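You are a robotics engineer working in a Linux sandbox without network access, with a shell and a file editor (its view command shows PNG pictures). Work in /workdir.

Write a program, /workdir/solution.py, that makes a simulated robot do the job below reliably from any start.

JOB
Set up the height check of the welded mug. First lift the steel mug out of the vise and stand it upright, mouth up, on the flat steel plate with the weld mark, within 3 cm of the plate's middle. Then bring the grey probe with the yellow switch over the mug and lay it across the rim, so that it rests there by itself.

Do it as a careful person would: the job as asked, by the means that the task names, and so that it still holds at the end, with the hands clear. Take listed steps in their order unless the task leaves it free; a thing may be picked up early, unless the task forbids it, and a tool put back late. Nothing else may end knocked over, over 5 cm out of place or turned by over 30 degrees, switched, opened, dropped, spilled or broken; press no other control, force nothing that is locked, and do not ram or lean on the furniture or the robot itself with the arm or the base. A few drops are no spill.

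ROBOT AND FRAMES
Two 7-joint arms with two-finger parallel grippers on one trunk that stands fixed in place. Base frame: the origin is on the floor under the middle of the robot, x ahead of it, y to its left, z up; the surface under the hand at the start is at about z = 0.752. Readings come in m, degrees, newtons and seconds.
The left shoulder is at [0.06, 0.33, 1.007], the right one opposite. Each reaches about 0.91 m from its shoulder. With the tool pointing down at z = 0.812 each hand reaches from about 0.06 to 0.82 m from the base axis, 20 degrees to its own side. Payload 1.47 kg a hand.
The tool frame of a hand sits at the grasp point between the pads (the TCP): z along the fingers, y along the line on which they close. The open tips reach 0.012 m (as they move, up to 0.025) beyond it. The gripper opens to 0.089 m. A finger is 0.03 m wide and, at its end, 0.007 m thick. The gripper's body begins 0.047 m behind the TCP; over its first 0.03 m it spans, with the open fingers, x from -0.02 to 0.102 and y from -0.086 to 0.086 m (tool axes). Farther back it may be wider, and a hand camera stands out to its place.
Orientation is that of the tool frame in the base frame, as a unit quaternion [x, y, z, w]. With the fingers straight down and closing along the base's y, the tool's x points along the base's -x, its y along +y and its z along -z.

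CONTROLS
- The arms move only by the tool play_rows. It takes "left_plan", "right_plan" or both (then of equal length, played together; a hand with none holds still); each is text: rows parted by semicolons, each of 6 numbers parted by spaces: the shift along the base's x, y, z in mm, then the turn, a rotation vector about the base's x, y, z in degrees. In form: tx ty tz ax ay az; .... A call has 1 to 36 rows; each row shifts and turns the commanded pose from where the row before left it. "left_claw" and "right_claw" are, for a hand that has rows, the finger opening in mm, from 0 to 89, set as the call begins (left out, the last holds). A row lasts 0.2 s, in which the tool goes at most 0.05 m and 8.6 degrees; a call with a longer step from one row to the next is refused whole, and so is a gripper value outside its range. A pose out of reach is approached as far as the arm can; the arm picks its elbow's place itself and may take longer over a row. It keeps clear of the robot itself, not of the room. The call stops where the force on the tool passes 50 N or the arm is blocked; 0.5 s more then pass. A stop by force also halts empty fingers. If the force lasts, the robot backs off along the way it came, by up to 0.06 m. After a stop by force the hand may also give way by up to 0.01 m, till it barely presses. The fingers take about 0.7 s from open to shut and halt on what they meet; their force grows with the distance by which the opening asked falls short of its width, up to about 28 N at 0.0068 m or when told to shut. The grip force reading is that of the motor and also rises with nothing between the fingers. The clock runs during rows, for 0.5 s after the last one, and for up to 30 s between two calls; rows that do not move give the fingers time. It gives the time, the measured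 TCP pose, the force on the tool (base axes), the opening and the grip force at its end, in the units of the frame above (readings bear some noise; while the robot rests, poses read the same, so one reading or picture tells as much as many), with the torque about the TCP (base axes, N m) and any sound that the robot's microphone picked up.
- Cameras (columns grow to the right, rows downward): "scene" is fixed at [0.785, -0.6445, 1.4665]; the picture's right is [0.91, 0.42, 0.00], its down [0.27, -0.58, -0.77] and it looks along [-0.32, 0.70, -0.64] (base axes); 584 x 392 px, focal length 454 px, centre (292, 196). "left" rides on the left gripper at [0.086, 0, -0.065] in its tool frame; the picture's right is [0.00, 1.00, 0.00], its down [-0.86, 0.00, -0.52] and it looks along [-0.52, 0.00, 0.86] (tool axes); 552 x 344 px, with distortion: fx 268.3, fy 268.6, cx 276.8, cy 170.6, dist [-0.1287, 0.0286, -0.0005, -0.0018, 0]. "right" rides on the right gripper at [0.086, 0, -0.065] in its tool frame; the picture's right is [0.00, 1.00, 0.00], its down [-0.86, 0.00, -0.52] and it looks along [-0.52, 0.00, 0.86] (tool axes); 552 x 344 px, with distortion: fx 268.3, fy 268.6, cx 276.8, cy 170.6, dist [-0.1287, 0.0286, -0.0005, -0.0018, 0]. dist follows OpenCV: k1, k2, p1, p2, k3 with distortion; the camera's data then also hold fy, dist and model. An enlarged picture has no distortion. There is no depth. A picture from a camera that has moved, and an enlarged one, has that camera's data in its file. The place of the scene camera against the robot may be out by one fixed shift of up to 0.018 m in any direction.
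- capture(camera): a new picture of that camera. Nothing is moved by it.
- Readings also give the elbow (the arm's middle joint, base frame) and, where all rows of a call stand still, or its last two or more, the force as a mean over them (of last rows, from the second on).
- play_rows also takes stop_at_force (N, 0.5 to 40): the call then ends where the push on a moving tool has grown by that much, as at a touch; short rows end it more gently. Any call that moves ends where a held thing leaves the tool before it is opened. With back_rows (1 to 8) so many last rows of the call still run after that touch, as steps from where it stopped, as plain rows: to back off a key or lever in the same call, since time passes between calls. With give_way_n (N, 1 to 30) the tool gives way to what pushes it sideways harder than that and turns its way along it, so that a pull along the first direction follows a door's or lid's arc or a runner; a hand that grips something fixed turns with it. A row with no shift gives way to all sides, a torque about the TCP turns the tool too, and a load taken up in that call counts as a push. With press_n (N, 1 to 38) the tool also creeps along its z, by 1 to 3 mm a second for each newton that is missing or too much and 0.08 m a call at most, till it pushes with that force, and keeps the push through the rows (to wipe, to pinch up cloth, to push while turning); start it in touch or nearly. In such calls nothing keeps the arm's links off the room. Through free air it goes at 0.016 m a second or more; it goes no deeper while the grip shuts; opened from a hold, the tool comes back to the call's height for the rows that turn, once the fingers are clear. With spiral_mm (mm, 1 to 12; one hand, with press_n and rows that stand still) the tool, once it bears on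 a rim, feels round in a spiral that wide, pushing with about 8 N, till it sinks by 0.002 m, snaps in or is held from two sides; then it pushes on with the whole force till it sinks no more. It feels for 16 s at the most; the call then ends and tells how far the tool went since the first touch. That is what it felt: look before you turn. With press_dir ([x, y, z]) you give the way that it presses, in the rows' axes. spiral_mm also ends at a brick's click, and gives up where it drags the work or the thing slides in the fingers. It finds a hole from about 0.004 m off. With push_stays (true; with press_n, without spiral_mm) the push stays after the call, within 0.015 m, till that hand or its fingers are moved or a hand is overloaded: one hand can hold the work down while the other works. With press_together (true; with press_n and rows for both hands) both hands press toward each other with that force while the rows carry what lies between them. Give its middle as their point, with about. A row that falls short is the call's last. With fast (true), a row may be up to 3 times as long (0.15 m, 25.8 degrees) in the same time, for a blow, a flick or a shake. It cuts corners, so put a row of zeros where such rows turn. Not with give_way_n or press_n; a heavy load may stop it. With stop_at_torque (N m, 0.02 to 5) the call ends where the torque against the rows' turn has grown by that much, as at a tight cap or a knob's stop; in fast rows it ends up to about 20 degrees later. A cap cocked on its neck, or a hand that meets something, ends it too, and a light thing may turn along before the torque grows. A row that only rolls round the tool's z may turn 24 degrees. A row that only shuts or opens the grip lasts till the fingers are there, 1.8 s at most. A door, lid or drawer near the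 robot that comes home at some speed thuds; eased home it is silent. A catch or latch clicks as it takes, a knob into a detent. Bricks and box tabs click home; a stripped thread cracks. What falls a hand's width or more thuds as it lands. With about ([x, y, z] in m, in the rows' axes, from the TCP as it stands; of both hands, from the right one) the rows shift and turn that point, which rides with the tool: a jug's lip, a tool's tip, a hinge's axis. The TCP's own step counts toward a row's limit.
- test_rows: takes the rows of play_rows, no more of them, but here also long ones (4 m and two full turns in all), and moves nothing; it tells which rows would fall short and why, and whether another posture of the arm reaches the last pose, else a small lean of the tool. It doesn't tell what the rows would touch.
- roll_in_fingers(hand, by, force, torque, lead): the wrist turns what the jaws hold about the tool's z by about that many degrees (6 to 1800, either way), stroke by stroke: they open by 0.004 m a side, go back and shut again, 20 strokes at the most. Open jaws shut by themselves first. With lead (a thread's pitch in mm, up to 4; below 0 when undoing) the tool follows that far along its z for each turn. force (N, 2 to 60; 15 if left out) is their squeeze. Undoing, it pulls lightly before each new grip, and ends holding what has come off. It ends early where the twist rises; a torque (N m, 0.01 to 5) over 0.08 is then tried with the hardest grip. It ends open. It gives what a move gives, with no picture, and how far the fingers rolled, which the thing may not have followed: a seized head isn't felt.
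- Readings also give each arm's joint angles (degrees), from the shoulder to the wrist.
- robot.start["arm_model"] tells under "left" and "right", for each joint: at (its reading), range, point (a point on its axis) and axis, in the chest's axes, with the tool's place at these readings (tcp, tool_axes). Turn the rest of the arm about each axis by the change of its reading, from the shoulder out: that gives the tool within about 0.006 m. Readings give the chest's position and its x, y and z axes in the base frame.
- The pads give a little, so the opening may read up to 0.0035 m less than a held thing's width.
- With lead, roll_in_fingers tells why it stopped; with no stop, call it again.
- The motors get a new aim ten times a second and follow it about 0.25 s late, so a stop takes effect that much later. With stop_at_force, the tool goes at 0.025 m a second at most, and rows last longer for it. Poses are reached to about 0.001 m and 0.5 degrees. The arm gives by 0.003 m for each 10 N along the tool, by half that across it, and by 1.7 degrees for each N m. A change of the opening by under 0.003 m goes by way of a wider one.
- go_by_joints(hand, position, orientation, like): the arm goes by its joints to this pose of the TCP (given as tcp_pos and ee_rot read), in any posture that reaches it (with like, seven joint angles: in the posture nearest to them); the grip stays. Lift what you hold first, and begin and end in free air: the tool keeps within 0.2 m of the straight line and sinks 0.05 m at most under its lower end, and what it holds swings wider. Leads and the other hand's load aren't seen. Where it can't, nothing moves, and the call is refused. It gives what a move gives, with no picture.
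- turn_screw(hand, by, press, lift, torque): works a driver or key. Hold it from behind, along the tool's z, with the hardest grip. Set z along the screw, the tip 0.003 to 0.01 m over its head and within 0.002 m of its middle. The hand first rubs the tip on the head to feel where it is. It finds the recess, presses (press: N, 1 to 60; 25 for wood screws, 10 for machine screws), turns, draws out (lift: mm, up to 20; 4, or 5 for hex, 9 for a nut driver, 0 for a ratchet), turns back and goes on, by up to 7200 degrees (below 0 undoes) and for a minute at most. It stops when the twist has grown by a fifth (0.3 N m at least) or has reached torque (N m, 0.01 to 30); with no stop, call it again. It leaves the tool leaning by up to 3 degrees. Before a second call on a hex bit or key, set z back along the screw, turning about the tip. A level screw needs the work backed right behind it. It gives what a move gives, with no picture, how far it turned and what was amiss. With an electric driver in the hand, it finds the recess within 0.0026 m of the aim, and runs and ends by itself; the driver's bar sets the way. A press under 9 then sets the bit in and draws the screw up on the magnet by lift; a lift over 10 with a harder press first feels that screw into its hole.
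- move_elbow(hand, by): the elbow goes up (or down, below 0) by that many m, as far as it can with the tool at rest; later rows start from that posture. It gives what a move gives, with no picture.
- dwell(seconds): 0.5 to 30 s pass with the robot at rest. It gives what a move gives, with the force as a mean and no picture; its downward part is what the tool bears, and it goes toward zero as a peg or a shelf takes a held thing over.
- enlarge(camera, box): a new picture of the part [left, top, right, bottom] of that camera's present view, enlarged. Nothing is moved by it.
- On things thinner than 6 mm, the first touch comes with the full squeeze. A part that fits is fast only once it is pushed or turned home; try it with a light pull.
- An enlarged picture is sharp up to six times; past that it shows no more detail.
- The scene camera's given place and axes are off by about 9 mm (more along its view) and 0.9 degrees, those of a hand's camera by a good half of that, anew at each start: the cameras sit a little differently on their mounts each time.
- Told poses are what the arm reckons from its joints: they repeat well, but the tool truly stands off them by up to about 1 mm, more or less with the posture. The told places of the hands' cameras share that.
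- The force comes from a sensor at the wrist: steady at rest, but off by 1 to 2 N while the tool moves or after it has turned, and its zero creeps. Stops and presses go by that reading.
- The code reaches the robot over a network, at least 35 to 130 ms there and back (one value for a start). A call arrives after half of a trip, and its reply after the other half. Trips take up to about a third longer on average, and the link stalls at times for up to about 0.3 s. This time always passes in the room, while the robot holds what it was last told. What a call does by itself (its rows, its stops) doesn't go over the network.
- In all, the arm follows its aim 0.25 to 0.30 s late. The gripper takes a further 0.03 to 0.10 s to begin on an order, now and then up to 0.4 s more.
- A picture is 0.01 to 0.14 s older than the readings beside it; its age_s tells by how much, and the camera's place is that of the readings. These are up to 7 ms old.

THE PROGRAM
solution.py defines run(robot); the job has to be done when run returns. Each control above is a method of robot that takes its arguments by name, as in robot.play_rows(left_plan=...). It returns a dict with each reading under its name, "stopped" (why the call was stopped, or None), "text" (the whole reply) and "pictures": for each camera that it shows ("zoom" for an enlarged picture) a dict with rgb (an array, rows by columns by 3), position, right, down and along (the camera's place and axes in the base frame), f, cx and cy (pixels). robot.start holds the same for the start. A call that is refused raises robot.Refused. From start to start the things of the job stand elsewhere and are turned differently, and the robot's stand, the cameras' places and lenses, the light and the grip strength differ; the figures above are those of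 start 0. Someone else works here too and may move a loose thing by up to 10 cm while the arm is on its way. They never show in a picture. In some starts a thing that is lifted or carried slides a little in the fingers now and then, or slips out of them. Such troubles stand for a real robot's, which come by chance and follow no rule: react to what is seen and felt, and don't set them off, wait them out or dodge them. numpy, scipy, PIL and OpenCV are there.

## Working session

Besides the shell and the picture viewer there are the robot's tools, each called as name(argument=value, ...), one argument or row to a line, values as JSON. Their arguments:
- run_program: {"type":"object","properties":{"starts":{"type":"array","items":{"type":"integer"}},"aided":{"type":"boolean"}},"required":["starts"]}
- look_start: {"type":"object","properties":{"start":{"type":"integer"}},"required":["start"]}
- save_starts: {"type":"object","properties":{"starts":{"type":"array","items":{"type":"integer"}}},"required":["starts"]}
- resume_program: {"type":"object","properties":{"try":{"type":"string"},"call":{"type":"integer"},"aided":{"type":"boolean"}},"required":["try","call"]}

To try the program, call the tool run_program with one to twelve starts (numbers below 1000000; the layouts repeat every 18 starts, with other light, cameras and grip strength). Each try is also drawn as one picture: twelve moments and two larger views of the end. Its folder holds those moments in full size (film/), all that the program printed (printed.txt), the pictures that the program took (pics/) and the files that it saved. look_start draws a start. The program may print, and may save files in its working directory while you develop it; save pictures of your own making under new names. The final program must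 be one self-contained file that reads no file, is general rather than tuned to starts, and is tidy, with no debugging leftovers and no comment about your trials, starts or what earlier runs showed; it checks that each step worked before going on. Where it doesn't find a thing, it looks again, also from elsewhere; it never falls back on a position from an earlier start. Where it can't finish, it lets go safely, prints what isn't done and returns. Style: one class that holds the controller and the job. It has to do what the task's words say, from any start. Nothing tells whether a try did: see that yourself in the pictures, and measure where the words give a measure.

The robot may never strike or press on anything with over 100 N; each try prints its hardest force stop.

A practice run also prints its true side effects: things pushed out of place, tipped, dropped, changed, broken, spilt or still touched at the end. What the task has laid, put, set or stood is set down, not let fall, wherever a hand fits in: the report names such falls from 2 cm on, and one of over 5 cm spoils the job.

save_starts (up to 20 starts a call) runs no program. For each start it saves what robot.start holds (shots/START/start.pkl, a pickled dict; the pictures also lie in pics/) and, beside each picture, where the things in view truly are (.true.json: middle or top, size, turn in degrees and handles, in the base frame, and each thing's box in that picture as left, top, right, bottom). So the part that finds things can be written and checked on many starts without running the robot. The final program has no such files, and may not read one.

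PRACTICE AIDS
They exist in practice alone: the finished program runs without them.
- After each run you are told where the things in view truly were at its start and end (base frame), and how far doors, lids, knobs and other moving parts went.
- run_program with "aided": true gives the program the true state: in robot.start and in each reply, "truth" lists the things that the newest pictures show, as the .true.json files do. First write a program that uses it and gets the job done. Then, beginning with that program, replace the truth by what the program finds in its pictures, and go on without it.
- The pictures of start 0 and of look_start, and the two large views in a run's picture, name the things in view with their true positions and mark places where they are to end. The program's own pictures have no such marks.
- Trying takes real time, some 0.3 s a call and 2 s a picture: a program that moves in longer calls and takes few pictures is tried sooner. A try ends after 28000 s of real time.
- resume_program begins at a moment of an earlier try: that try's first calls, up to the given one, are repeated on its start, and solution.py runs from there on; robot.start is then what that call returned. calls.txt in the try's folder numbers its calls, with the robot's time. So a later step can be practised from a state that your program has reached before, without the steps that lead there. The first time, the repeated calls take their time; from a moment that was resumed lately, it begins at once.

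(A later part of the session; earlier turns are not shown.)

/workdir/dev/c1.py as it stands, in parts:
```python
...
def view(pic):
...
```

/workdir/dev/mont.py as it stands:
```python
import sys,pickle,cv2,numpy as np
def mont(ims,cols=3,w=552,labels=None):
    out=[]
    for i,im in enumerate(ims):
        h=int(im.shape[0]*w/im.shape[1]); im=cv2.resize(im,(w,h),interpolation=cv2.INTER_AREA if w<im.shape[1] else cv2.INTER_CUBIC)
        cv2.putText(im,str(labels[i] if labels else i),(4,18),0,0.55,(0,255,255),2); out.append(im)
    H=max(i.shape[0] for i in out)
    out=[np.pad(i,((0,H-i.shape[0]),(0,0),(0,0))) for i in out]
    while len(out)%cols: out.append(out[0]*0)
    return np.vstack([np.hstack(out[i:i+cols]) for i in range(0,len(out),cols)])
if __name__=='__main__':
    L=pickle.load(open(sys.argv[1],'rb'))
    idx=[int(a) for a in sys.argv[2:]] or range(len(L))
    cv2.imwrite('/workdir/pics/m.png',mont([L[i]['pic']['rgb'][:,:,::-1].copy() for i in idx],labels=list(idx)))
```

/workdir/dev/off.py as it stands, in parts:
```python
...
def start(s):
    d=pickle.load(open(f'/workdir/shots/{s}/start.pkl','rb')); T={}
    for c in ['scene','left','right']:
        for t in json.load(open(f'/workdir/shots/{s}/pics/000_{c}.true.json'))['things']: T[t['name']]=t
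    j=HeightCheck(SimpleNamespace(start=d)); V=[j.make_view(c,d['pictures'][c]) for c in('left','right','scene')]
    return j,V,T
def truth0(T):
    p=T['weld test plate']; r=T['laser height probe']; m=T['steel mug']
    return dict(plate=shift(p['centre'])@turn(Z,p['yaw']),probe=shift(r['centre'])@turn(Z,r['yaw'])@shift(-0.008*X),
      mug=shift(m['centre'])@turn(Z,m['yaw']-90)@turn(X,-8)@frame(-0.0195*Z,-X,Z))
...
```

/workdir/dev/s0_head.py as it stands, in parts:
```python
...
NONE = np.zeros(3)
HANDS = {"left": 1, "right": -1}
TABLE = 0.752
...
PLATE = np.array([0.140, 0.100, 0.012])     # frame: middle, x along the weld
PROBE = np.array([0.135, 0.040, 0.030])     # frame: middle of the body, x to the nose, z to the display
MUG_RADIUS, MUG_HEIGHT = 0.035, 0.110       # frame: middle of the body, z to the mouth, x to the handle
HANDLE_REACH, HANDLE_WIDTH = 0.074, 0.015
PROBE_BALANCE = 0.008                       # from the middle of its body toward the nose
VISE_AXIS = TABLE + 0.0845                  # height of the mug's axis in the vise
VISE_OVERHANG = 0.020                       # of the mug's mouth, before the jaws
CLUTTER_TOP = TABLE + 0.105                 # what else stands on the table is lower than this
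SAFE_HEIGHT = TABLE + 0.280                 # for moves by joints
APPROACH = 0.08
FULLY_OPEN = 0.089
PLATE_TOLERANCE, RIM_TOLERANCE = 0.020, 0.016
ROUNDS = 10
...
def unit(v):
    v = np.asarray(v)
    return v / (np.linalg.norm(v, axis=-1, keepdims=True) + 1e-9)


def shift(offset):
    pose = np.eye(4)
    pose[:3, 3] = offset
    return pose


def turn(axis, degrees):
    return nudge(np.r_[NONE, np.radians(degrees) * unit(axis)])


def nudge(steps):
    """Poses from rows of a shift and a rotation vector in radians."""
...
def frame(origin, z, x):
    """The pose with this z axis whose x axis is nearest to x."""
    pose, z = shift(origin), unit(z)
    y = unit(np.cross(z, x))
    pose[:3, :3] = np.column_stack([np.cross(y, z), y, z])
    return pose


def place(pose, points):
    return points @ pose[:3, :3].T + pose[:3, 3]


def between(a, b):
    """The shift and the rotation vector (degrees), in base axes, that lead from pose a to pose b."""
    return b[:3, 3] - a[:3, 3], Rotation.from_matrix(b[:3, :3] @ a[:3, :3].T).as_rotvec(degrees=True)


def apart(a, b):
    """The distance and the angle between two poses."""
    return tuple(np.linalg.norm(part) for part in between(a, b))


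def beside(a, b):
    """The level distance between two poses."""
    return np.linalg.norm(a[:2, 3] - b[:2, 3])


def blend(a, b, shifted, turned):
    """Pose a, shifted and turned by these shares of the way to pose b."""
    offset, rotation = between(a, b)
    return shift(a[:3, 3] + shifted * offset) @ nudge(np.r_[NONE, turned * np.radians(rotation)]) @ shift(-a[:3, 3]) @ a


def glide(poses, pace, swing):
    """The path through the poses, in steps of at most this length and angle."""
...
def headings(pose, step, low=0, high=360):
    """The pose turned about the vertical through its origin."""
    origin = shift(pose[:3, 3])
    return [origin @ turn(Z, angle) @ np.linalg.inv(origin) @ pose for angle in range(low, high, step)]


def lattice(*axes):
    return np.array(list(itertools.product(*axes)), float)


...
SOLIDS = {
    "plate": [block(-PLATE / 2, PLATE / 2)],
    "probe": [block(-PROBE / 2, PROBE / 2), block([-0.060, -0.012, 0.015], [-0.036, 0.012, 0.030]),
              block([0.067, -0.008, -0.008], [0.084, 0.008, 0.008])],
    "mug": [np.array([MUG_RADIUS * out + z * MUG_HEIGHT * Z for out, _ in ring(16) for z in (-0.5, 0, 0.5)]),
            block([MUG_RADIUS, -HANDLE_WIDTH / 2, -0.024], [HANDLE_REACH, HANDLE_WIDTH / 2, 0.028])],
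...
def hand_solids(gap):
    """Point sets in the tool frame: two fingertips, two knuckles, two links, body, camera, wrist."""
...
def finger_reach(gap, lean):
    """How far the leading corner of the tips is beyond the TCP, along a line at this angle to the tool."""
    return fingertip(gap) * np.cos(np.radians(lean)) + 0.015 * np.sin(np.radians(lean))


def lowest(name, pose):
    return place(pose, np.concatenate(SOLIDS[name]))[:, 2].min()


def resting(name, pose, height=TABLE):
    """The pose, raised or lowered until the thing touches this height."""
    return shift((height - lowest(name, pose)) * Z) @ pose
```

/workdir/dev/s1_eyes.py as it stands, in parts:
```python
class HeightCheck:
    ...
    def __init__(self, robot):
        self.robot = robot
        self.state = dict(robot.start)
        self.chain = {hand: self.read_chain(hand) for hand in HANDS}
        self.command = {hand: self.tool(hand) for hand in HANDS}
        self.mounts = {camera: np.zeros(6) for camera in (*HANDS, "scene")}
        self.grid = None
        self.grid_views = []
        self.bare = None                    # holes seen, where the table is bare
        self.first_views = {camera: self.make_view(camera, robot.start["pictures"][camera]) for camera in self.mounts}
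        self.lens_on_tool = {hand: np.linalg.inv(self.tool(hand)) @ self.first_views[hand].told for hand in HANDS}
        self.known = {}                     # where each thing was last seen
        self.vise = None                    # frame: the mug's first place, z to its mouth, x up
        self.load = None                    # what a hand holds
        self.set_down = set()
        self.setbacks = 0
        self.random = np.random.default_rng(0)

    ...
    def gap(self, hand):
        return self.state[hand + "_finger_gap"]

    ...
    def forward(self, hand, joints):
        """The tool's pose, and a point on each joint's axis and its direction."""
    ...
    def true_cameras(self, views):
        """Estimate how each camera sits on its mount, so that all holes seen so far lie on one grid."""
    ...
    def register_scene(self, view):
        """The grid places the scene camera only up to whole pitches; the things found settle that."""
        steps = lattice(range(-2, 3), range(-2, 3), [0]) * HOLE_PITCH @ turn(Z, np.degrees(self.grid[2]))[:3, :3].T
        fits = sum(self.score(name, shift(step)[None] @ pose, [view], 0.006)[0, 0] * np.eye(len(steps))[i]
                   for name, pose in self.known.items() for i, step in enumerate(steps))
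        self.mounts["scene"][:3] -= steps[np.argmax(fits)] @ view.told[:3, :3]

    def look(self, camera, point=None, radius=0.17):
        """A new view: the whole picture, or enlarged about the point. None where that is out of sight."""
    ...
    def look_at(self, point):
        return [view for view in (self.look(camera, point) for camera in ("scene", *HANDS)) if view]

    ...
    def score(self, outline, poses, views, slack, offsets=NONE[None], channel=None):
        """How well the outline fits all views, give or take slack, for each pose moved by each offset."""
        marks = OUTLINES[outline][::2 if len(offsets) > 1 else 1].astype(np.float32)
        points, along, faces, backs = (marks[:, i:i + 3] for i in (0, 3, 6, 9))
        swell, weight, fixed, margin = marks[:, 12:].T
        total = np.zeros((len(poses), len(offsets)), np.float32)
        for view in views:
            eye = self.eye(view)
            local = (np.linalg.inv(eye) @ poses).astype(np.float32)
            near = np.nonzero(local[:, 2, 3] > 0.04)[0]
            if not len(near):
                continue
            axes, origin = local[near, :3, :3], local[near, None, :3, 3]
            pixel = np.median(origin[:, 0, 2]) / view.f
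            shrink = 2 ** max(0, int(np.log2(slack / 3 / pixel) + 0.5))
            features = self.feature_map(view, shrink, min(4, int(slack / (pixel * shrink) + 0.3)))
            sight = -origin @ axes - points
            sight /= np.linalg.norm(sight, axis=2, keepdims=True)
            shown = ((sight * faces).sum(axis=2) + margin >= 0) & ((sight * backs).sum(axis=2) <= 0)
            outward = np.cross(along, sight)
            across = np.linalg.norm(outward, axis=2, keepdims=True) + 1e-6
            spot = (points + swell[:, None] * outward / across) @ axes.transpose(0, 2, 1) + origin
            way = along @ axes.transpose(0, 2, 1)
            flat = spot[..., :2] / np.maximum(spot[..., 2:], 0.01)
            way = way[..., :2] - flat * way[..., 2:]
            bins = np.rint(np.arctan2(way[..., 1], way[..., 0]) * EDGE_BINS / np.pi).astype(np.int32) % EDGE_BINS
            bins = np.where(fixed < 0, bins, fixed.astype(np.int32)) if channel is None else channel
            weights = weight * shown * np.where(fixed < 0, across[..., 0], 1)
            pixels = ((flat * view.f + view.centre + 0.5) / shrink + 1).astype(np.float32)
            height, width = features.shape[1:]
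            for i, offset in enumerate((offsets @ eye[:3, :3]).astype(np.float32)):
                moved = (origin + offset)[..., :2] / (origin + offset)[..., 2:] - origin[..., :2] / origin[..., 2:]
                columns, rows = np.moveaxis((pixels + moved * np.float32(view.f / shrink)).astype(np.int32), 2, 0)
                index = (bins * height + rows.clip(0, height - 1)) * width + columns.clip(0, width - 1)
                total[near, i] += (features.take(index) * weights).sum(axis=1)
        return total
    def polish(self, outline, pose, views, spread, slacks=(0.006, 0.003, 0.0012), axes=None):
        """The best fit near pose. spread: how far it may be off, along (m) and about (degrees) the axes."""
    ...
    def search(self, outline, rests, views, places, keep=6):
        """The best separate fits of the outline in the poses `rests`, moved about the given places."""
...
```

```bash
cd /workdir/dev; python - <<'EOF'
e=open('s1_eyes.py').read()
e=e.replace("OUTLINES[outline][::2 if len(offsets) > 1 else 1].astype","OUTLINES[outline].astype")
old=e[e.index("            sight = -origin @ axes - points"):e.index("            way = along @ axes")]
new='''            sight = -origin @ axes - points
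            outward = np.cross(along, sight)
            distance, aside = np.linalg.norm(sight, axis=2), np.linalg.norm(outward, axis=2)
            shown = ((sight * faces).sum(axis=2) + margin * distance >= 0) & ((sight * backs).sum(axis=2) <= 0)
            shown &= aside > 1.2 * swell
            grazing = swell / np.sqrt(np.maximum(aside ** 2 - swell ** 2, 1e-6))
            spot = (points + outward * grazing[..., None]) @ axes.transpose(0, 2, 1) + origin
'''
e=e.replace(old,new).replace("np.where(fixed < 0, across[..., 0], 1)","np.where(fixed < 0, aside / distance, 1)")
e=e.rstrip('\n')+'''

    # ------------------------------------------------------------------ finding things

    def rests(self, name):
        """The outlines of a thing and the poses in which it may lie, before it is moved level."""
        if name == "plate":
            return [("plate", headings(resting(name, np.eye(4)), 10, high=180))]
        if name == "probe":
            sides = [resting(name, turn(X, roll)) for roll in (90, -90)] if self.setbacks else []
            return [("probe", headings(pose, 10)) for pose in [resting(name, np.eye(4)), *sides]]
        rests = [("mug", headings(frame(VISE_AXIS * Z, -X, Z), 10, -80, 90))]
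        if self.vise is not None or self.setbacks:
            rests += [("cup", [resting(name, np.eye(4), TABLE + PLATE[2] / 2)]),
                      ("cup", headings(resting(name, frame(NONE, X, Z), TABLE + 0.002), 10))]
        return rests

    def find(self, name, views, near=None, reach=0.14):
        """The best fit of a thing, about the pose where it is expected or else anywhere on the table."""
        places = lattice(np.arange(0.16, 1.0, 0.04), np.arange(-1.0, 1.0, 0.04))
        places = places[(np.linalg.norm(places, axis=1) < 1.0) & (self.bare.query(places)[0] < 0.12)]
        spread, fits = [0.006, 0.006, 0.004, 2, 2, 5], []
        if near is not None:
            places = places[np.linalg.norm(places - near[:2, 3], axis=1) < reach]
            fits.append(self.polish("cup" if name == "mug" else name, near, views, spread))
            fits[0].points *= 1.25
        for outline, poses in self.rests(name):
            for pose in self.search(outline, poses, views, places, keep=2):
                fits.append(self.polish("cup" if name == "mug" else name, pose, views, spread))
        fit = max(fits, key=lambda fit: fit.points, default=None)
        self.note(name, fits, views)
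        if fit is None or fit.points < 15 or fit.quality < 0.09:
            return None
        if name == "mug":
            spins = np.array([fit.pose @ turn(Z, angle) for angle in range(0, 360, 4)])
            spins = spins[spins[:, 2, 3] + HANDLE_REACH * spins[:, 2, 0] > TABLE]
            return spins[self.score("mug", spins, views, 0.003)[:, 0].argmax()]
        return fit.pose

    def note(self, name, fits, views):
        pass

    def locate(self, name, views):
        """Bring what is known of a thing up to date, looking farther afield while it isn't seen."""
        pose = self.find(name, views, self.known[name])
        if pose is None:
            pose = self.find(name, [self.look(camera) for camera in self.mounts], self.known[name], 0.35)
            if pose is not None:
                pose = self.find(name, self.look_at(pose[:3, 3]), pose)
        self.expect(pose is not None, f"the {name} is not in sight")
        self.known[name] = pose

    def survey(self, names):
        """Look for things all over the table, from further and further places till all are found."""
        views, missing = [], set(names)
        for aims in ((0.0, 0.0), (0.45, -0.45), (0.25, 0.25), (-0.25, -0.25)):
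            for hand, aim in zip(HANDS, aims):
                self.watch(hand, [[0.6, aim, TABLE]])
            views = [self.look(hand) for hand in HANDS] + views[:2]
            scene = self.look("scene")
            self.expect(self.bare is not None, "the table is not in sight")
            for name in sorted(missing):
                pose = self.find(name, views + [scene] * self.scene_registered)
                if pose is not None:
                    self.known[name] = pose
                    missing.remove(name)
            if self.known and not self.scene_registered:
                self.register_scene(scene)
            if not missing:
                return
        raise RuntimeError("not found: " + ", ".join(sorted(missing)))

'''
e=e.replace('''        self.mounts["scene"][:3] -= steps[np.argmax(fits)] @ view.told[:3, :3]
''','''        self.mounts["scene"][:3] -= steps[np.argmax(fits)] @ view.told[:3, :3]
        self.scene_registered = True
''').replace('''        self.bare = None ''','''        self.scene_registered = False
        self.bare = None ''')
e=e.replace('''        fits = sum(self.score(name, shift(step)[None] @ pose, [view], 0.006)[0, 0] * np.eye(len(steps))[i]
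                   for name, pose in self.known.items() for i, step in enumerate(steps))''','''        fits = sum(self.score(name, nudge(np.c_[steps, 0 * steps]) @ pose, [view], 0.006)[:, 0]
                   for name, pose in self.known.items())''')
open('s1_eyes.py','w').write(e)
EOF
cat > s2_arms.py <<'EOF'
    # ------------------------------------------------------------------ arms

    @staticmethod
    def expect(condition, trouble):
        if not condition:
            raise RuntimeError(trouble)

    def inverse(self, hand, pose, joints):
        """The joint angles near these that reach the pose with the forearm above the clutter, or None."""
        chain = self.chain[hand]
        for _ in range(40):
            tool, points, axes = self.forward(hand, joints)
            offset, rotation = between(tool, pose)
            miss = np.r_[offset, 0.3 * np.radians(rotation)]
            if np.linalg.norm(miss) < 0.001:
                bent = np.linalg.norm(points[5] - points[1]) < 0.635
                return joints if bent and points[3:6, 2].min() > CLUTTER_TOP + 0.05 else None
            slopes = np.r_[np.cross(axes, tool[:3, 3] - points).T, 0.3 * axes.T]
            step = slopes.T @ np.linalg.solve(slopes @ slopes.T + 2e-4 * np.eye(6), miss)
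            joints = np.clip(joints + step * min(1, 0.3 / np.abs(step).max()), chain.low + 0.1, chain.high - 0.1)
        return None

    def follow(self, hand, poses, joints):
        """The joint angles after going through the poses, or None where the arm can't do so with ease."""
        for pose in glide(poses, 0.06, 12)[1:]:
            before, joints = joints, self.inverse(hand, pose, joints)
            if joints is None or np.abs(joints - before).max() > 0.7 or self.slack(hand, joints) < 0.12:
                return None
        return joints

    def slack(self, hand, joints):
        return min((joints - self.chain[hand].low).min(), (self.chain[hand].high - joints).min())

    def postures(self, hand, pose):
        """Elbow-up postures that reach the pose, those farthest from the joints' stops first."""
        chain = self.chain[hand]
        x, y, _ = pose[:3, 3] - 0.25 * pose[:3, 2] - chain.points[0]
        seeds = [np.r_[np.arctan2(y, x) * chain.axes[0, 2], np.radians([-10, 0, 70, 0, 70, roll])] for roll in (0, 125, -125)]
        found = [joints for joints in (self.inverse(hand, pose, seed) for seed in seeds) if joints is not None]
        return sorted(found, key=lambda joints: np.abs(joints[[2, 4]]).sum() - 2 * min(self.slack(hand, joints), 0.6))

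    def move(self, hand, *poses, pace=0.03, **options):
        """Go straight from pose to pose. False where the hand was stopped or fell short."""
        path = glide([self.command[hand], *poses], pace, 6)
        for first in range(0, len(path) - 1, 36):
            part = path[first:first + 37]
            rows = [np.r_[1000 * offset, rotation] for offset, rotation in map(between, part, part[1:])]
            options[hand + "_plan"] = ";".join(" ".join(f"{value:.3f}" for value in row) for row in rows)
            stopped = self.call("play_rows", **options)["stopped"]
            distance, angle = apart(self.tool(hand), part[-1])
            if stopped or distance > 0.006 or angle > 3:
                self.command[hand] = self.tool(hand)
                return False
            self.command[hand] = part[-1]
        return True

    def fingers(self, hand, gap):
        self.call("play_rows", **{hand + "_plan": "0 0 0 0 0 0", hand + "_claw": round(1000 * gap, 1)})

    def above(self, hand, pose, joints):
        """A pose at the safe height that is a straight move from this one, and its joint angles."""
        if pose[2, 3] > SAFE_HEIGHT - 0.005:
            return pose, joints
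        inward = unit((self.chain[hand].points[0] - pose[:3, 3]) * [1, 1, 0])
        for draw in (0, 0.05, 0.10, 0.15, 0.20):
            high = shift((SAFE_HEIGHT - pose[2, 3]) * Z + draw * inward) @ pose
            reached = self.follow(hand, [pose, high], joints)
            if reached is not None:
                break
        return high, joints if reached is None else reached

    def rise(self, hand):
        if self.tool(hand)[2, 3] < SAFE_HEIGHT - 0.005:
            self.move(hand, self.above(hand, self.command[hand], self.joints(hand))[0])
            self.expect(self.tool(hand)[2, 3] > SAFE_HEIGHT - 0.05, f"the {hand} hand can't rise")

    def travel(self, hand, pose, joints):
        """Take an empty hand to a pose and posture, by way of the safe height."""
        self.rise(hand)
        high, like = self.above(hand, pose, joints)
        self.call("go_by_joints", hand=hand, position=high[:3, 3].tolist(), like=np.degrees(like).tolist(),
                  orientation=Rotation.from_matrix(high[:3, :3]).as_quat().tolist())
        self.command[hand] = self.tool(hand)
        self.expect(high is pose or self.move(hand, pose), f"the {hand} hand didn't get to its place")

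    def watch(self, hand, points):
        """Post a hand on its own side, clear of work at these points, with its camera on them."""
        points, side = np.array(points), HANDS[hand]
        eye = np.array([0.30, side * np.clip((side * points[:, 1]).max() + 0.36, 0.36, 0.66), TABLE + 0.44])
        sight = unit(points.mean(axis=0) - eye)
        for swing in (0, 15, -15, 30, -30):
            along = turn(Z, swing)[:3, :3] @ sight
            pose = frame(eye, along, np.cross(Z, along)) @ turn(X, -12) @ np.linalg.inv(self.lens_on_tool[hand])
            distance, angle = apart(self.tool(hand), pose)
            if distance < 0.05 and angle < 12:
                return
            for joints in self.postures(hand, pose):
                return self.travel(hand, pose, joints)
        self.rise(hand)

    # ------------------------------------------------------------------ planning

    def obstacles(self, name, pose):
        """Boxes that the hand keeps off while it holds this thing at this pose by its first solid."""
        things = {**self.known, name: pose, "vise": self.vise}
        return [(np.linalg.inv(things[other]), solid.min(axis=0), solid.max(axis=0))
                for other in things if things[other] is not None for solid in SOLIDS[other][other == name:]]

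    def strain(self, hand, tool, gap, obstacles):
        """How awkward a pose of the hand is for want of reach or room; infinite where it can't be."""
        chain = self.chain[hand]
        wrist = place(np.linalg.inv(chain.tool), chain.points[5])
        shoulder = place(np.linalg.inv(tool), chain.points[1])
        stretch = np.hypot(shoulder[2] - wrist[2], np.linalg.norm(shoulder[:2]) - np.linalg.norm(wrist[:2]))
        if not 0.2 < stretch < 0.63:
            return np.inf
        points = place(tool, hand_solids(gap))
        room = points[..., 2] - TABLE
        for inverse, low, high in obstacles:
            local = place(inverse, points)
            room = np.minimum(room, np.linalg.norm(local - np.clip(local, low, high), axis=2))
        room = room.min(axis=1)
        if room.min() < 0.002:
            return np.inf
        low = points[points[..., 2] < CLUTTER_TOP + 0.01]
        unseen = (self.bare.query(low[:, :2])[0] > 0.05).sum()
        return ((max(0, stretch - 0.50, 0.35 - stretch) / 0.06) ** 2 + 0.05 * unseen
                + (np.maximum(0, 1 - room[2:] / 0.025) ** 2).sum() * 2 + np.maximum(0, 1 - room[:2] / 0.004).sum())

    def route(self, name, pose, grip, goal):
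        """Tool poses that lift a thing, carry it just above all else, and end over its goal."""
        floor = max(CLUTTER_TOP, lowest(name, goal) + 0.025)
        load = np.concatenate(SOLIDS[name] + list(place(grip, hand_solids(0.07))))
        poses = [blend(pose, goal, share * (2 - share), share) for share in np.linspace(0, 1, 9)]
        return [shift((floor - place(pose, load)[:, 2].min()) * Z) @ pose @ grip for pose in poses]

    def by_merit(self, options):
        """The possible options (cost first), cheapest first; after setbacks, others get a turn."""
        options = [option for option in options if np.isfinite(option[0])]
        return sorted(options, key=lambda option: option[0] + 0.5 * self.setbacks * self.random.random())

    def endings(self, hand, name, pose, grip, opening, goals):
        """The cost of each goal for a thing that is held thus."""
        return [(self.strain(hand, goal @ grip, opening, self.obstacles(name, goal)) + (apart(pose, goal)[1] / 150) ** 2, goal)
                for goal in goals]

    def plan(self, name, goals):
        """The hand, grip and posture that take a thing to one of the goals most easily, or None."""
        pose, options = self.known[name], []
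        for hand, (index, grip) in itertools.product(HANDS, enumerate(self.grips(name))):
            cost = grip.cost + self.strain(hand, pose @ grip.pose, grip.opening, self.obstacles(name, pose))
            if np.isfinite(cost):
                options += [(cost + more, hand, index, grip, goal)
                            for more, goal in self.endings(hand, name, pose, grip.pose, grip.opening, goals)]
        for _, hand, index, grip, goal in self.by_merit(options)[:80]:
            ready = pose @ grip.pose @ shift(-APPROACH * Z)
            path = [ready, pose @ grip.pose, *self.route(name, pose, grip.pose, goal), goal @ grip.pose]
            for joints in self.postures(hand, ready):
                if self.follow(hand, path, joints) is not None:
                    return SimpleNamespace(hand=hand, index=index, ready=ready, joints=joints, goal=goal)
        return None

    def grips(self, name):
        """The ways to grip a thing as it lies: the tool's pose in the thing's frame, and more."""
        pose, grips = self.known[name], []

        def offer(tool, width, opening, cost):
            for flip in (0, 180):
                grips.append(SimpleNamespace(pose=np.linalg.inv(pose) @ tool @ turn(Z, flip), width=width,
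                                             opening=opening, cost=cost + flip / 360))

        if name == "probe":
            width, height = PROBE[[2, 1]] if self.on_its_side() else PROBE[[1, 2]]
            up = max((sign * axis for sign in (1, -1) for axis in pose[:3, 1:3].T), key=lambda axis: axis[2])
            level = frame(place(pose, PROBE_BALANCE * X), up, pose[:3, 0])
            for lean in (0, 12, -12, 24, -24, 36, -36):
                tcp = frame((finger_reach(width, abs(lean)) + 0.005 - height / 2) * Z, -Z, X)
                offer(level @ tcp @ turn(Y, lean), width, width + 0.024, (lean / 40) ** 2)
            return grips
        if abs(pose[2, 2]) > 0.7:
            levels, leans = [pose @ turn(Z, spin) for spin in range(0, 360, 30)], (0, 20, 35)
        else:
            levels, leans = [frame(pose[:3, 3], pose[:3, 2], Z)], (33,) if self.in_vise() else (33, 45, 60, 75, 90)
        overlap = min(self.overhang() - 0.003, 0.04) if self.in_vise() else 0.025
        for level, end, lean in itertools.product(levels, (0, 180), leans):
            tcp = frame((MUG_HEIGHT / 2 - overlap + finger_reach(2 * MUG_RADIUS, lean)) * Z, -Z, X)
            offer(level @ turn(X, end) @ tcp @ turn(Y, -lean), 2 * MUG_RADIUS, FULLY_OPEN, (lean / 70) ** 2)
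        return grips

EOF
cat > s3_job.py <<'EOF'
    # ------------------------------------------------------------------ how things stand

    def overhang(self):
        return VISE_OVERHANG + place(np.linalg.inv(self.vise), self.known["mug"][:3, 3])[2]

    def in_vise(self):
        if self.vise is None:
            return False
        up, across, along = place(np.linalg.inv(self.vise), self.known["mug"][:3, 3])
        return np.hypot(up, across) < 0.015 and abs(along) < 0.06 and self.known["mug"][:3, 2] @ self.vise[:3, 2] > 0.95

    def on_its_side(self):
        return abs(self.known["probe"][2, 1]) > 0.7

    def mug_stands(self):
        mug, plate = self.known["mug"], self.known["plate"]
        return ("mug" in self.set_down and mug[2, 2] > 0.99 and beside(mug, plate) < PLATE_TOLERANCE
                and abs(mug[2, 3] - MUG_HEIGHT / 2 - TABLE - PLATE[2]) < 0.008)

    def probe_on_mug(self):
        probe, mug = self.known["probe"] @ shift(PROBE_BALANCE * X), self.known["mug"]
        return mug[2, 2] > 0.9 and beside(probe, mug) < 0.06 and probe[2, 3] > mug[2, 3] + MUG_HEIGHT / 2

    def probe_rests(self):
        probe = self.known["probe"] @ shift(PROBE_BALANCE * X)
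        return ("probe" in self.set_down and self.probe_on_mug() and abs(probe[2, 0]) < 0.1
                and beside(probe, self.known["mug"]) < RIM_TOLERANCE)

    # ------------------------------------------------------------------ goals

    def on_plate(self):
        return headings(resting("mug", shift(self.known["plate"][:3, 3]), TABLE + PLATE[2]), 15)

    def on_rim(self):
        mug = self.known["mug"]
        self.expect(self.mug_stands(), "the mug is no longer in the middle of the plate")
        height = PROBE[1] if self.on_its_side() else PROBE[2]
        middle = np.r_[mug[:2, 3], TABLE + PLATE[2] + MUG_HEIGHT + height / 2]
        level = frame(middle, X, Z) @ frame(NONE, X, Z)
        roll = 90 * np.round(np.arctan2(*self.known["probe"][2, 1:3]) / np.pi * 2)
        return [pose @ turn(X, roll) @ shift(-PROBE_BALANCE * X) for pose in headings(shift(middle), 15)]

    # ------------------------------------------------------------------ handling

    def holds(self):
        return abs(self.gap(self.load.hand) - self.load.width + 0.001) < 0.006

    def pick(self, hand, name, grip):
        """Go in along the fingers and shut them on the thing."""
        tool = self.known[name] @ grip.pose
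        self.fingers(hand, grip.opening)
        self.expect(self.move(hand, tool @ shift(-0.06 * Z)), "the hand didn't get before the " + name)
        if not self.move(hand, tool, stop_at_force=5):
            self.expect(apart(self.tool(hand), tool)[0] < 0.008, f"the fingers met something on the way to the {name}")
            self.move(hand, self.command[hand] @ shift(-0.002 * Z))
        self.set_down.discard(name)
        self.fingers(hand, 0)
        self.load = SimpleNamespace(hand=hand, name=name, width=grip.width, opening=grip.opening, home=self.known[name],
                                    grip=np.linalg.inv(self.known[name]) @ self.tool(hand))
        self.expect(self.holds(), f"the fingers missed the {name}")

    def bear(self, *poses, **options):
        """Move the hand with its load. False where it was stopped or fell short."""
        load = self.load
        arrived = self.move(load.hand, *poses, **options)
        self.known[load.name] = self.tool(load.hand) @ np.linalg.inv(load.grip)
        self.expect(self.holds(), f"the {load.name} slipped out of the fingers")
        return arrived

    def draw_out(self, hand, index):
        """Draw the mug a little along the jaws, so that the fingers can take a deeper hold of it."""
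        self.pick(hand, "mug", self.grips("mug")[index])
        self.bear(shift((0.042 - self.overhang()) * self.vise[:3, 2]) @ self.command[hand], pace=0.005)
        self.fingers(hand, FULLY_OPEN)
        self.load = None

    def regard_load(self, views):
        """Measure how the load sits in the fingers, where it can slide and swivel."""
        load, tool = self.load, self.tool(self.load.hand)
        fit = self.polish(load.name, self.known[load.name], views, [0.008, 0.001, 0.008, 1, 8, 1], axes=tool)
        self.note("held " + load.name, [fit], views)
        if fit.quality > 0.1:
            load.grip = np.linalg.inv(fit.pose) @ tool
            self.known[load.name] = fit.pose

    def carry(self, goals):
        """Take the load to above the easiest of the goals, and return that goal."""
        load, hand = self.load, self.load.hand
        options = self.endings(hand, load.name, self.known[load.name], load.grip, load.opening, goals)
        for _, goal in self.by_merit(options)[:8]:
            route = self.route(load.name, self.known[load.name], load.grip, goal)
            if self.follow(hand, [self.command[hand], *route, goal @ load.grip], self.joints(hand)) is not None:
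                if self.bear(*route):
                    return goal
        raise RuntimeError(f"no way was found to carry the {load.name} to its place")

    def lower(self, goal):
        """Lower the load to its goal until it touches."""
        load, hand = self.load, self.load.hand
        tool = goal @ load.grip
        self.bear(shift((self.command[hand][2, 3] - tool[2, 3]) * Z) @ tool, pace=0.015)
        touched = not self.bear(shift(-0.012 * Z) @ tool, stop_at_force=3)
        self.expect(touched, f"nothing is under the {load.name}")
        if self.tool(hand)[2, 3] > tool[2, 3] + 0.008:
            self.regard_load(self.look_at(self.known[load.name][:3, 3]))
            self.expect(lowest(load.name, self.known[load.name]) < lowest(load.name, goal) + 0.008,
                        f"something is in the way of the {load.name}")

    def release(self):
        load, self.load = self.load, None
        self.fingers(load.hand, load.opening)
        self.move(load.hand, self.command[load.hand] @ shift(-APPROACH * Z), pace=0.02)

    def transfer(self, name, goals, base=None):
        """Move a thing to one of its goals, which may be on another thing. False where no way is found."""
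        for _ in range(4):
            plan = self.plan(name, goals())
            if plan is None:
                return False
            hand, planned = plan.hand, self.known[name]
            self.watch("left" if hand == "right" else "right", [planned[:3, 3], plan.goal[:3, 3]])
            self.travel(hand, plan.ready, plan.joints)
            self.locate(name, self.look_at(planned[:3, 3]))
            if name == "mug" and not self.vise_measured:
                self.take_vise()
            distance, angle = apart(planned, self.known[name])
            if distance < 0.02 and (angle < 12 or name == "mug" and planned[:3, 2] @ self.known[name][:3, 2] > 0.98):
                break
        else:
            raise RuntimeError(f"the {name} doesn't stay in one place")
        if name == "mug" and self.in_vise() and self.overhang() < 0.035:
            self.vise_measured = True
            self.draw_out(hand, plan.index)
        self.pick(hand, name, self.grips(name)[plan.index])
        self.bear(self.route(name, self.known[name], self.load.grip, plan.goal)[0], pace=0.012)
        self.regard_load(self.look_at(self.known[name][:3, 3]))
        for _ in range(4):
            goal = self.carry(goals())
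            views = self.look_at((goal[:3, 3] + self.known[name][:3, 3]) / 2)
            self.regard_load(views)
            if base:
                self.locate(base, views)
            nearest = min(goals(), key=lambda pose: apart(pose, goal)[0] + apart(pose, goal)[1] / 1000)
            if apart(nearest, goal)[0] < 0.02:
                break
        else:
            raise RuntimeError(f"the {base} doesn't stay in one place")
        self.lower(nearest)
        self.release()
        self.set_down.add(name)
        return True

    def take_vise(self):
        mug = self.known["mug"]
        if abs(mug[2, 3] - VISE_AXIS) < 0.015 and abs(mug[2, 2]) < 0.2:
            self.vise = frame(np.r_[mug[:2, 3], VISE_AXIS], mug[:3, 2] * [1, 1, 0], Z)
            self.known["mug"] = frame(self.vise[:3, 3], self.vise[:3, 2], mug[:3, 0])

    def let_go(self):
        """After a setback: set a load down where it came from, or else where it is, and clear the hands."""
        if self.load and self.holds():
            try:
                self.lower(self.carry([self.load.home]))
            except (RuntimeError, self.robot.Refused):
                if self.holds():
                    self.move(self.load.hand, shift(-0.2 * Z) @ self.command[self.load.hand], stop_at_force=4)
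        if self.load:
            self.release()
        for hand in HANDS:
            if self.tool(hand)[2, 3] < CLUTTER_TOP + 0.03:
                self.move(hand, self.command[hand] @ shift(-0.05 * Z), pace=0.02)

    # ------------------------------------------------------------------ the job

    def inspect(self, names):
        views = self.look_at(np.mean([self.known[name][:3, 3] for name in names], axis=0))
        for name in names:
            self.locate(name, views)

    def advance(self):
        """Do the next step that is called for, and check it. True once the job is done."""
        if not self.mug_stands():
            self.expect(self.transfer("mug", self.on_plate, "plate"), "no way was found to stand the mug on the plate")
            self.inspect(["mug", "plate"])
        elif not self.probe_rests():
            self.expect(self.transfer("probe", self.on_rim, "mug"), "no way was found to lay the probe on the mug")
            self.inspect(["probe", "mug", "plate"])
        return self.mug_stands() and self.probe_rests()

    def run(self):
        self.true_cameras([self.first_views[camera] for camera in self.mounts])
        self.vise_measured = False
        lost = True
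        for _ in range(ROUNDS):
            try:
                if lost:
                    self.let_go()
                    self.survey(["plate", "mug", "probe"])
                    if not self.vise_measured:
                        self.take_vise()
                    lost = False
                if self.advance():
                    for hand in HANDS:
                        self.rise(hand)
                    print("The mug stands on the plate and the probe lies across its rim.")
                    return
            except (RuntimeError, self.robot.Refused) as trouble:
                print(f"Setback: {trouble}.")
                self.setbacks += 1
                lost = True
        self.let_go()
        print("Not done.")


def run(robot):
    HeightCheck(robot).run()
EOF
cat > tail.py <<'EOF'


# ======== DEV ONLY
import pickle, time, traceback
_Base = HeightCheck
class HeightCheck(_Base):
    def __init__(s, robot):
        s.out = open('long.txt', 'w'); s.log = []; s.T = {}; s.t0 = time.time(); s.n = 0; s.rec = []
        s.eat(robot.start)
        s.log.append(('start', {}, s.slim(robot.start)))
        _Base.__init__(s, robot)
    def P(s, *a):
        print('[%d %.0fs/%.0f]' % (s.n, s.state['clock'], time.time() - s.t0), *a, file=s.out); s.out.flush()
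    def eat(s, r):
        for t in r.get('truth') or []: s.T[t['name'].split()[-1]] = t
    def slim(s, r):
        r = dict(r)
        if r.get('pictures'):
            r['pictures'] = {k: {**p, 'rgb': cv2.imencode('.png', np.ascontiguousarray(p['rgb']))[1]} for k, p in r['pictures'].items()}
        return r
    def call(s, control, **k):
        s.n += 1
        try: r = _Base.call(s, control, **k)
        except Exception as e:
            s.P('REFUSED', control, k, e); raise
        s.eat(r); s.log.append((control, k, s.slim(r)))
        if control in ('play_rows', 'go_by_joints'):
            h = k.get('hand') or ('left' if 'left_plan' in k else 'right'); st = s.state
            s.P(control[:4], h, {a: b for a, b in k.items() if a in ('stop_at_force', h + '_claw')}, st[h + '_tcp_pos'], 'F', st[h + '_force'], 'gap', st[h + '_finger_gap'],
                'q', np.round(st[h + '_joint angles']).astype(int).tolist(), (r.get('stopped') or '')[:70])
        return r
    def err(s, name, pose):
        t = s.T.get(name.split()[-1])
        if not t: return np.round(pose[:3, 3] * 1000).tolist()
        off = {'mug': 0.0195 * X, 'probe': 0.008 * X, 'plate': NONE}[name.split()[-1]]
        return np.round((place(pose, off) - t['centre']) * 1000).astype(int).tolist()
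    def note(s, name, fits, views):
        fits = sorted(fits, key=lambda f: -f.points)
        s.rec.append((s.n, name, [(f.pose, f.points, f.quality) for f in fits], dict(s.mounts), dict(s.T)))
        s.P('FIT', name, len(views), ' '.join('%.0f/%.2f@%d' % (f.points, f.quality, 1000 * apart(f.pose, fits[0].pose)[0]) for f in fits),
            *(['err', s.err(name, fits[0].pose), 'tilt %.0f' % np.degrees(np.arccos(fits[0].pose[2, 2])), s.T.get(name.split()[-1], {}).get('tilt')] if fits else []))
    def find(s, name, *a, **k):
        p = _Base.find(s, name, *a, **k)
        if p is None or name == 'mug': s.P('   ->', name, None if p is None else s.err(name, p))
        return p
    def plan(s, name, goals):
        p = _Base.plan(s, name, goals)
        s.P('PLAN', name, p and (p.hand, p.index, 'z', p.ready[:3, 2].round(2).tolist(), 'x', p.ready[:3, 0].round(2).tolist(), np.degrees(p.joints).round().tolist(), 'turn %.0f' % apart(s.known[name], p.goal)[1]))
        return p
    def let_go(s):
        s.P('LETGO'); _Base.let_go(s)
    def run(s):
        try: _Base.run(s)
        except Exception:
            print(traceback.format_exc()[-1500:])
        finally:
            s.P('END', {c: ((m[:3] * 1000).round().tolist(), np.degrees(m[3:]).round(1).tolist()) for c, m in s.mounts.items()})
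            pickle.dump(dict(log=s.log, rec=s.rec), open('log.pkl', 'wb'))
EOF
cat > build.sh <<'EOF'
#!/bin/bash
# build.sh [dev]
cd /workdir/dev; cat s0_head.py s1_eyes.py s2_arms.py s3_job.py > ../solution.py
if [ -n "$1" ]; then cat tail.py >> ../solution.py; for f in "${@:2}"; do cat $f >> ../solution.py; done; fi
python -c "compile(open('/workdir/solution.py').read(),'s','exec')" && wc -l ../solution.py
EOF
chmod +x build.sh; ./build.sh dev
cat > t4.py <<'EOF'
from off import *
import sys
for s in map(int,sys.argv[1:]):
    j,V,T=start(s); j.true_cameras(V); G=truth0(T); j.known=dict(G); j.take_vise()
    t=time.time(); p=j.plan('mug',j.on_plate())
    def sh(n,p): 
        if p is None: return None
        g=j.grips(n)[p.index]; e=(p.goal@g.pose)
        return (p.hand,p.index,p.ready[:3,2].round(2).tolist(),p.ready[:3,0].round(2).tolist(),np.degrees(p.joints).round().astype(int).tolist(),'end z',e[:3,2].round(2).tolist())
    print(s,G['plate'][:2,3],'%.1fs'%(time.time()-t),*sh('mug',p))
    j.known['mug']=p.goal; j.set_down.add('mug')
    t=time.time(); p=j.plan('probe',j.on_rim()); print('     %.1fs'%(time.time()-t),*sh('probe',p))
EOF
OMP_NUM_THREADS=1 python t4.py 0 1 2 3 4 5 6 7 8 9 10 11 12 13 14 15 16 17
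```

```text
1090 ../solution.py
0 [ 0.474 -0.21 ] 0.1s right 0 [0.84, -0.0, -0.54] [0.54, 0.0, 0.84] [25, 24, -2, 113, -119, 22, 134] end z [-0.5, 0.21, -0.84]
     0.1s left 6 [0.41, 0.0, -0.91] [0.91, 0.0, 0.41] [32, 39, -11, 90, -6, 30, 30] end z [0.29, -0.29, -0.91]
1 [ 0.514 -0.061] 0.1s right 0 [0.84, -0.0, -0.54] [0.54, 0.0, 0.84] [25, 24, -2, 113, -119, 22, 135] end z [-0.33, 0.43, -0.84]
     0.1s left 6 [0.41, 0.0, -0.91] [0.91, 0.0, 0.41] [32, 39, -11, 90, -6, 30, 30] end z [0.41, 0.0, -0.91]
2 [0.516 0.005] 0.1s right 0 [0.84, -0.0, -0.54] [0.54, 0.0, 0.84] [25, 24, -2, 113, -119, 22, 135] end z [-0.2, 0.5, -0.84]
     0.1s left 6 [0.41, 0.0, -0.91] [0.91, 0.0, 0.41] [32, 39, -11, 90, -6, 30, 30] end z [0.41, 0.0, -0.91]
3 [ 0.537 -0.081] 0.1s right 0 [0.84, -0.0, -0.54] [0.54, 0.0, 0.84] [-105, -45, 119, 130, -11, -27, 53] end z [-0.33, 0.43, -0.84]
     0.1s left 6 [0.41, 0.0, -0.91] [0.91, 0.0, 0.41] [35, 43, -10, 82, -8, 34, 35] end z [0.41, 0.0, -0.91]
4 [0.482 0.003] 0.1s right 0 [0.84, -0.0, -0.54] [0.54, 0.0, 0.84] [25, 24, -2, 113, -119, 22, 135] end z [-0.33, 0.43, -0.84]
     0.1s left 6 [0.41, 0.0, -0.91] [0.91, 0.0, 0.41] [32, 38, -11, 90, -6, 30, 30] end z [0.41, 0.0, -0.91]
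5 [0.479 0.247] 0.0s left 0 [0.59, 0.59, -0.54] [0.39, 0.39, 0.84] [-16, 6, 14, 138, -108, 37, 138] end z [-0.21, -0.5, -0.84]
     0.2s left 0 [0.0, 0.0, -1.0] [0.71, 0.71, 0.0] [-34, 19, 2, 111, -1, 50, 14] end z [0.0, 0.0, -1.0]
6 [ 0.47  -0.276] 0.1s right 0 [0.84, -0.0, -0.54] [0.54, 0.0, 0.84] [-105, -45, 119, 130, -11, -27, 54] end z [-0.54, 0.08, -0.84]
     0.1s left 10 [0.59, 0.0, -0.81] [0.81, 0.0, 0.59] [39, 39, -15, 96, -30, 17, 57] end z [0.42, -0.42, -0.81]
7 [ 0.45  -0.216] 0.1s right 0 [0.84, -0.0, -0.54] [0.54, 0.0, 0.84] [39, 19, 2, 121, -103, 35, 131] end z [-0.54, -0.07, -0.84]
     0.1s left 6 [0.41, 0.0, -0.91] [0.91, 0.0, 0.41] [33, 17, -17, 124, -9, 16, 26] end z [0.29, -0.29, -0.91]
8 [ 0.481 -0.149] 0.1s right 0 [0.84, -0.0, -0.54] [0.54, 0.0, 0.84] [-94, -44, 113, 140, -6, -29, 52] end z [-0.5, 0.21, -0.84]
     0.1s left 6 [0.41, 0.0, -0.91] [0.91, 0.0, 0.41] [39, 35, -11, 96, -11, 30, 40] end z [0.39, -0.11, -0.91]
9 [0.412 0.035] 0.1s left 0 [0.84, -0.0, -0.54] [0.54, 0.0, 0.84] [52, 28, -4, 108, -90, 38, 124] end z [-0.5, -0.2, -0.84]
     0.2s left 2 [0.21, 0.0, -0.98] [0.98, 0.0, 0.21] [37, 29, -13, 99, 1, 41, 25] end z [0.21, 0.0, -0.98]
10 [0.477 0.077] 0.1s right 0 [0.84, -0.0, -0.54] [0.54, 0.0, 0.84] [25, 24, -2, 113, -119, 22, 135] end z [-0.33, 0.43, -0.84]
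     0.1s left 6 [0.41, 0.0, -0.91] [0.91, 0.0, 0.41] [32, 39, -11, 90, -6, 30, 30] end z [0.41, 0.0, -0.91]
11 [ 0.543 -0.033] 0.1s right 0 [0.84, -0.0, -0.54] [0.54, 0.0, 0.84] [34, 27, -6, 108, -109, 23, 130] end z [-0.2, 0.5, -0.84]
     0.1s left 6 [0.41, 0.0, -0.91] [0.91, 0.0, 0.41] [29, 35, -12, 96, -4, 27, 24] end z [0.41, 0.0, -0.91]
12 [ 0.494 -0.211] 0.1s right 0 [0.84, -0.0, -0.54] [0.54, 0.0, 0.84] [25, 24, -2, 113, -119, 22, 135] end z [-0.5, 0.21, -0.84]
     0.1s left 6 [0.41, 0.0, -0.91] [0.91, 0.0, 0.41] [32, 39, -11, 90, -6, 30, 30] end z [0.29, -0.29, -0.91]
13 [ 0.487 -0.251] 0.1s right 0 [0.84, -0.0, -0.54] [0.54, 0.0, 0.84] [34, 27, -6, 108, -109, 23, 130] end z [-0.54, 0.08, -0.84]
     0.1s left 10 [0.59, 0.0, -0.81] [0.81, 0.0, 0.59] [34, 33, -18, 109, -26, 7, 46] end z [0.42, -0.42, -0.81]
14 [ 0.526 -0.176] 0.1s right 0 [0.84, -0.0, -0.54] [0.54, 0.0, 0.84] [48, 30, -7, 105, -94, 31, 123] end z [-0.33, 0.43, -0.84]
     0.1s left 6 [0.41, 0.0, -0.91] [0.91, 0.0, 0.41] [9, 22, 2, 116, -15, 19, 24] end z [0.29, -0.29, -0.91]
15 [ 0.471 -0.096] 0.1s right 0 [0.84, -0.0, -0.54] [0.54, 0.0, 0.84] [34, 27, -6, 108, -109, 23, 130] end z [-0.5, 0.21, -0.84]
     0.1s left 6 [0.41, 0.0, -0.91] [0.91, 0.0, 0.41] [29, 35, -12, 96, -4, 27, 24] end z [0.41, 0.0, -0.91]
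16 [ 0.598 -0.136] 0.1s right 0 [0.84, -0.0, -0.54] [0.54, 0.0, 0.84] [34, 27, -6, 108, -109, 23, 130] end z [-0.07, 0.54, -0.84]
     0.1s left 6 [0.41, 0.0, -0.91] [0.91, 0.0, 0.41] [29, 35, -12, 96, -4, 27, 24] end z [0.35, -0.2, -0.91]
17 [ 0.524 -0.222] 0.1s right 0 [0.84, -0.0, -0.54] [0.54, 0.0, 0.84] [25, 24, -2, 113, -119, 22, 134] end z [-0.21, -0.5, -0.84]
     0.1s left 10 [0.59, 0.0, -0.81] [0.81, 0.0, 0.59] [37, 35, -16, 103, -29, 12, 53] end z [0.42, -0.42, -0.81]
```

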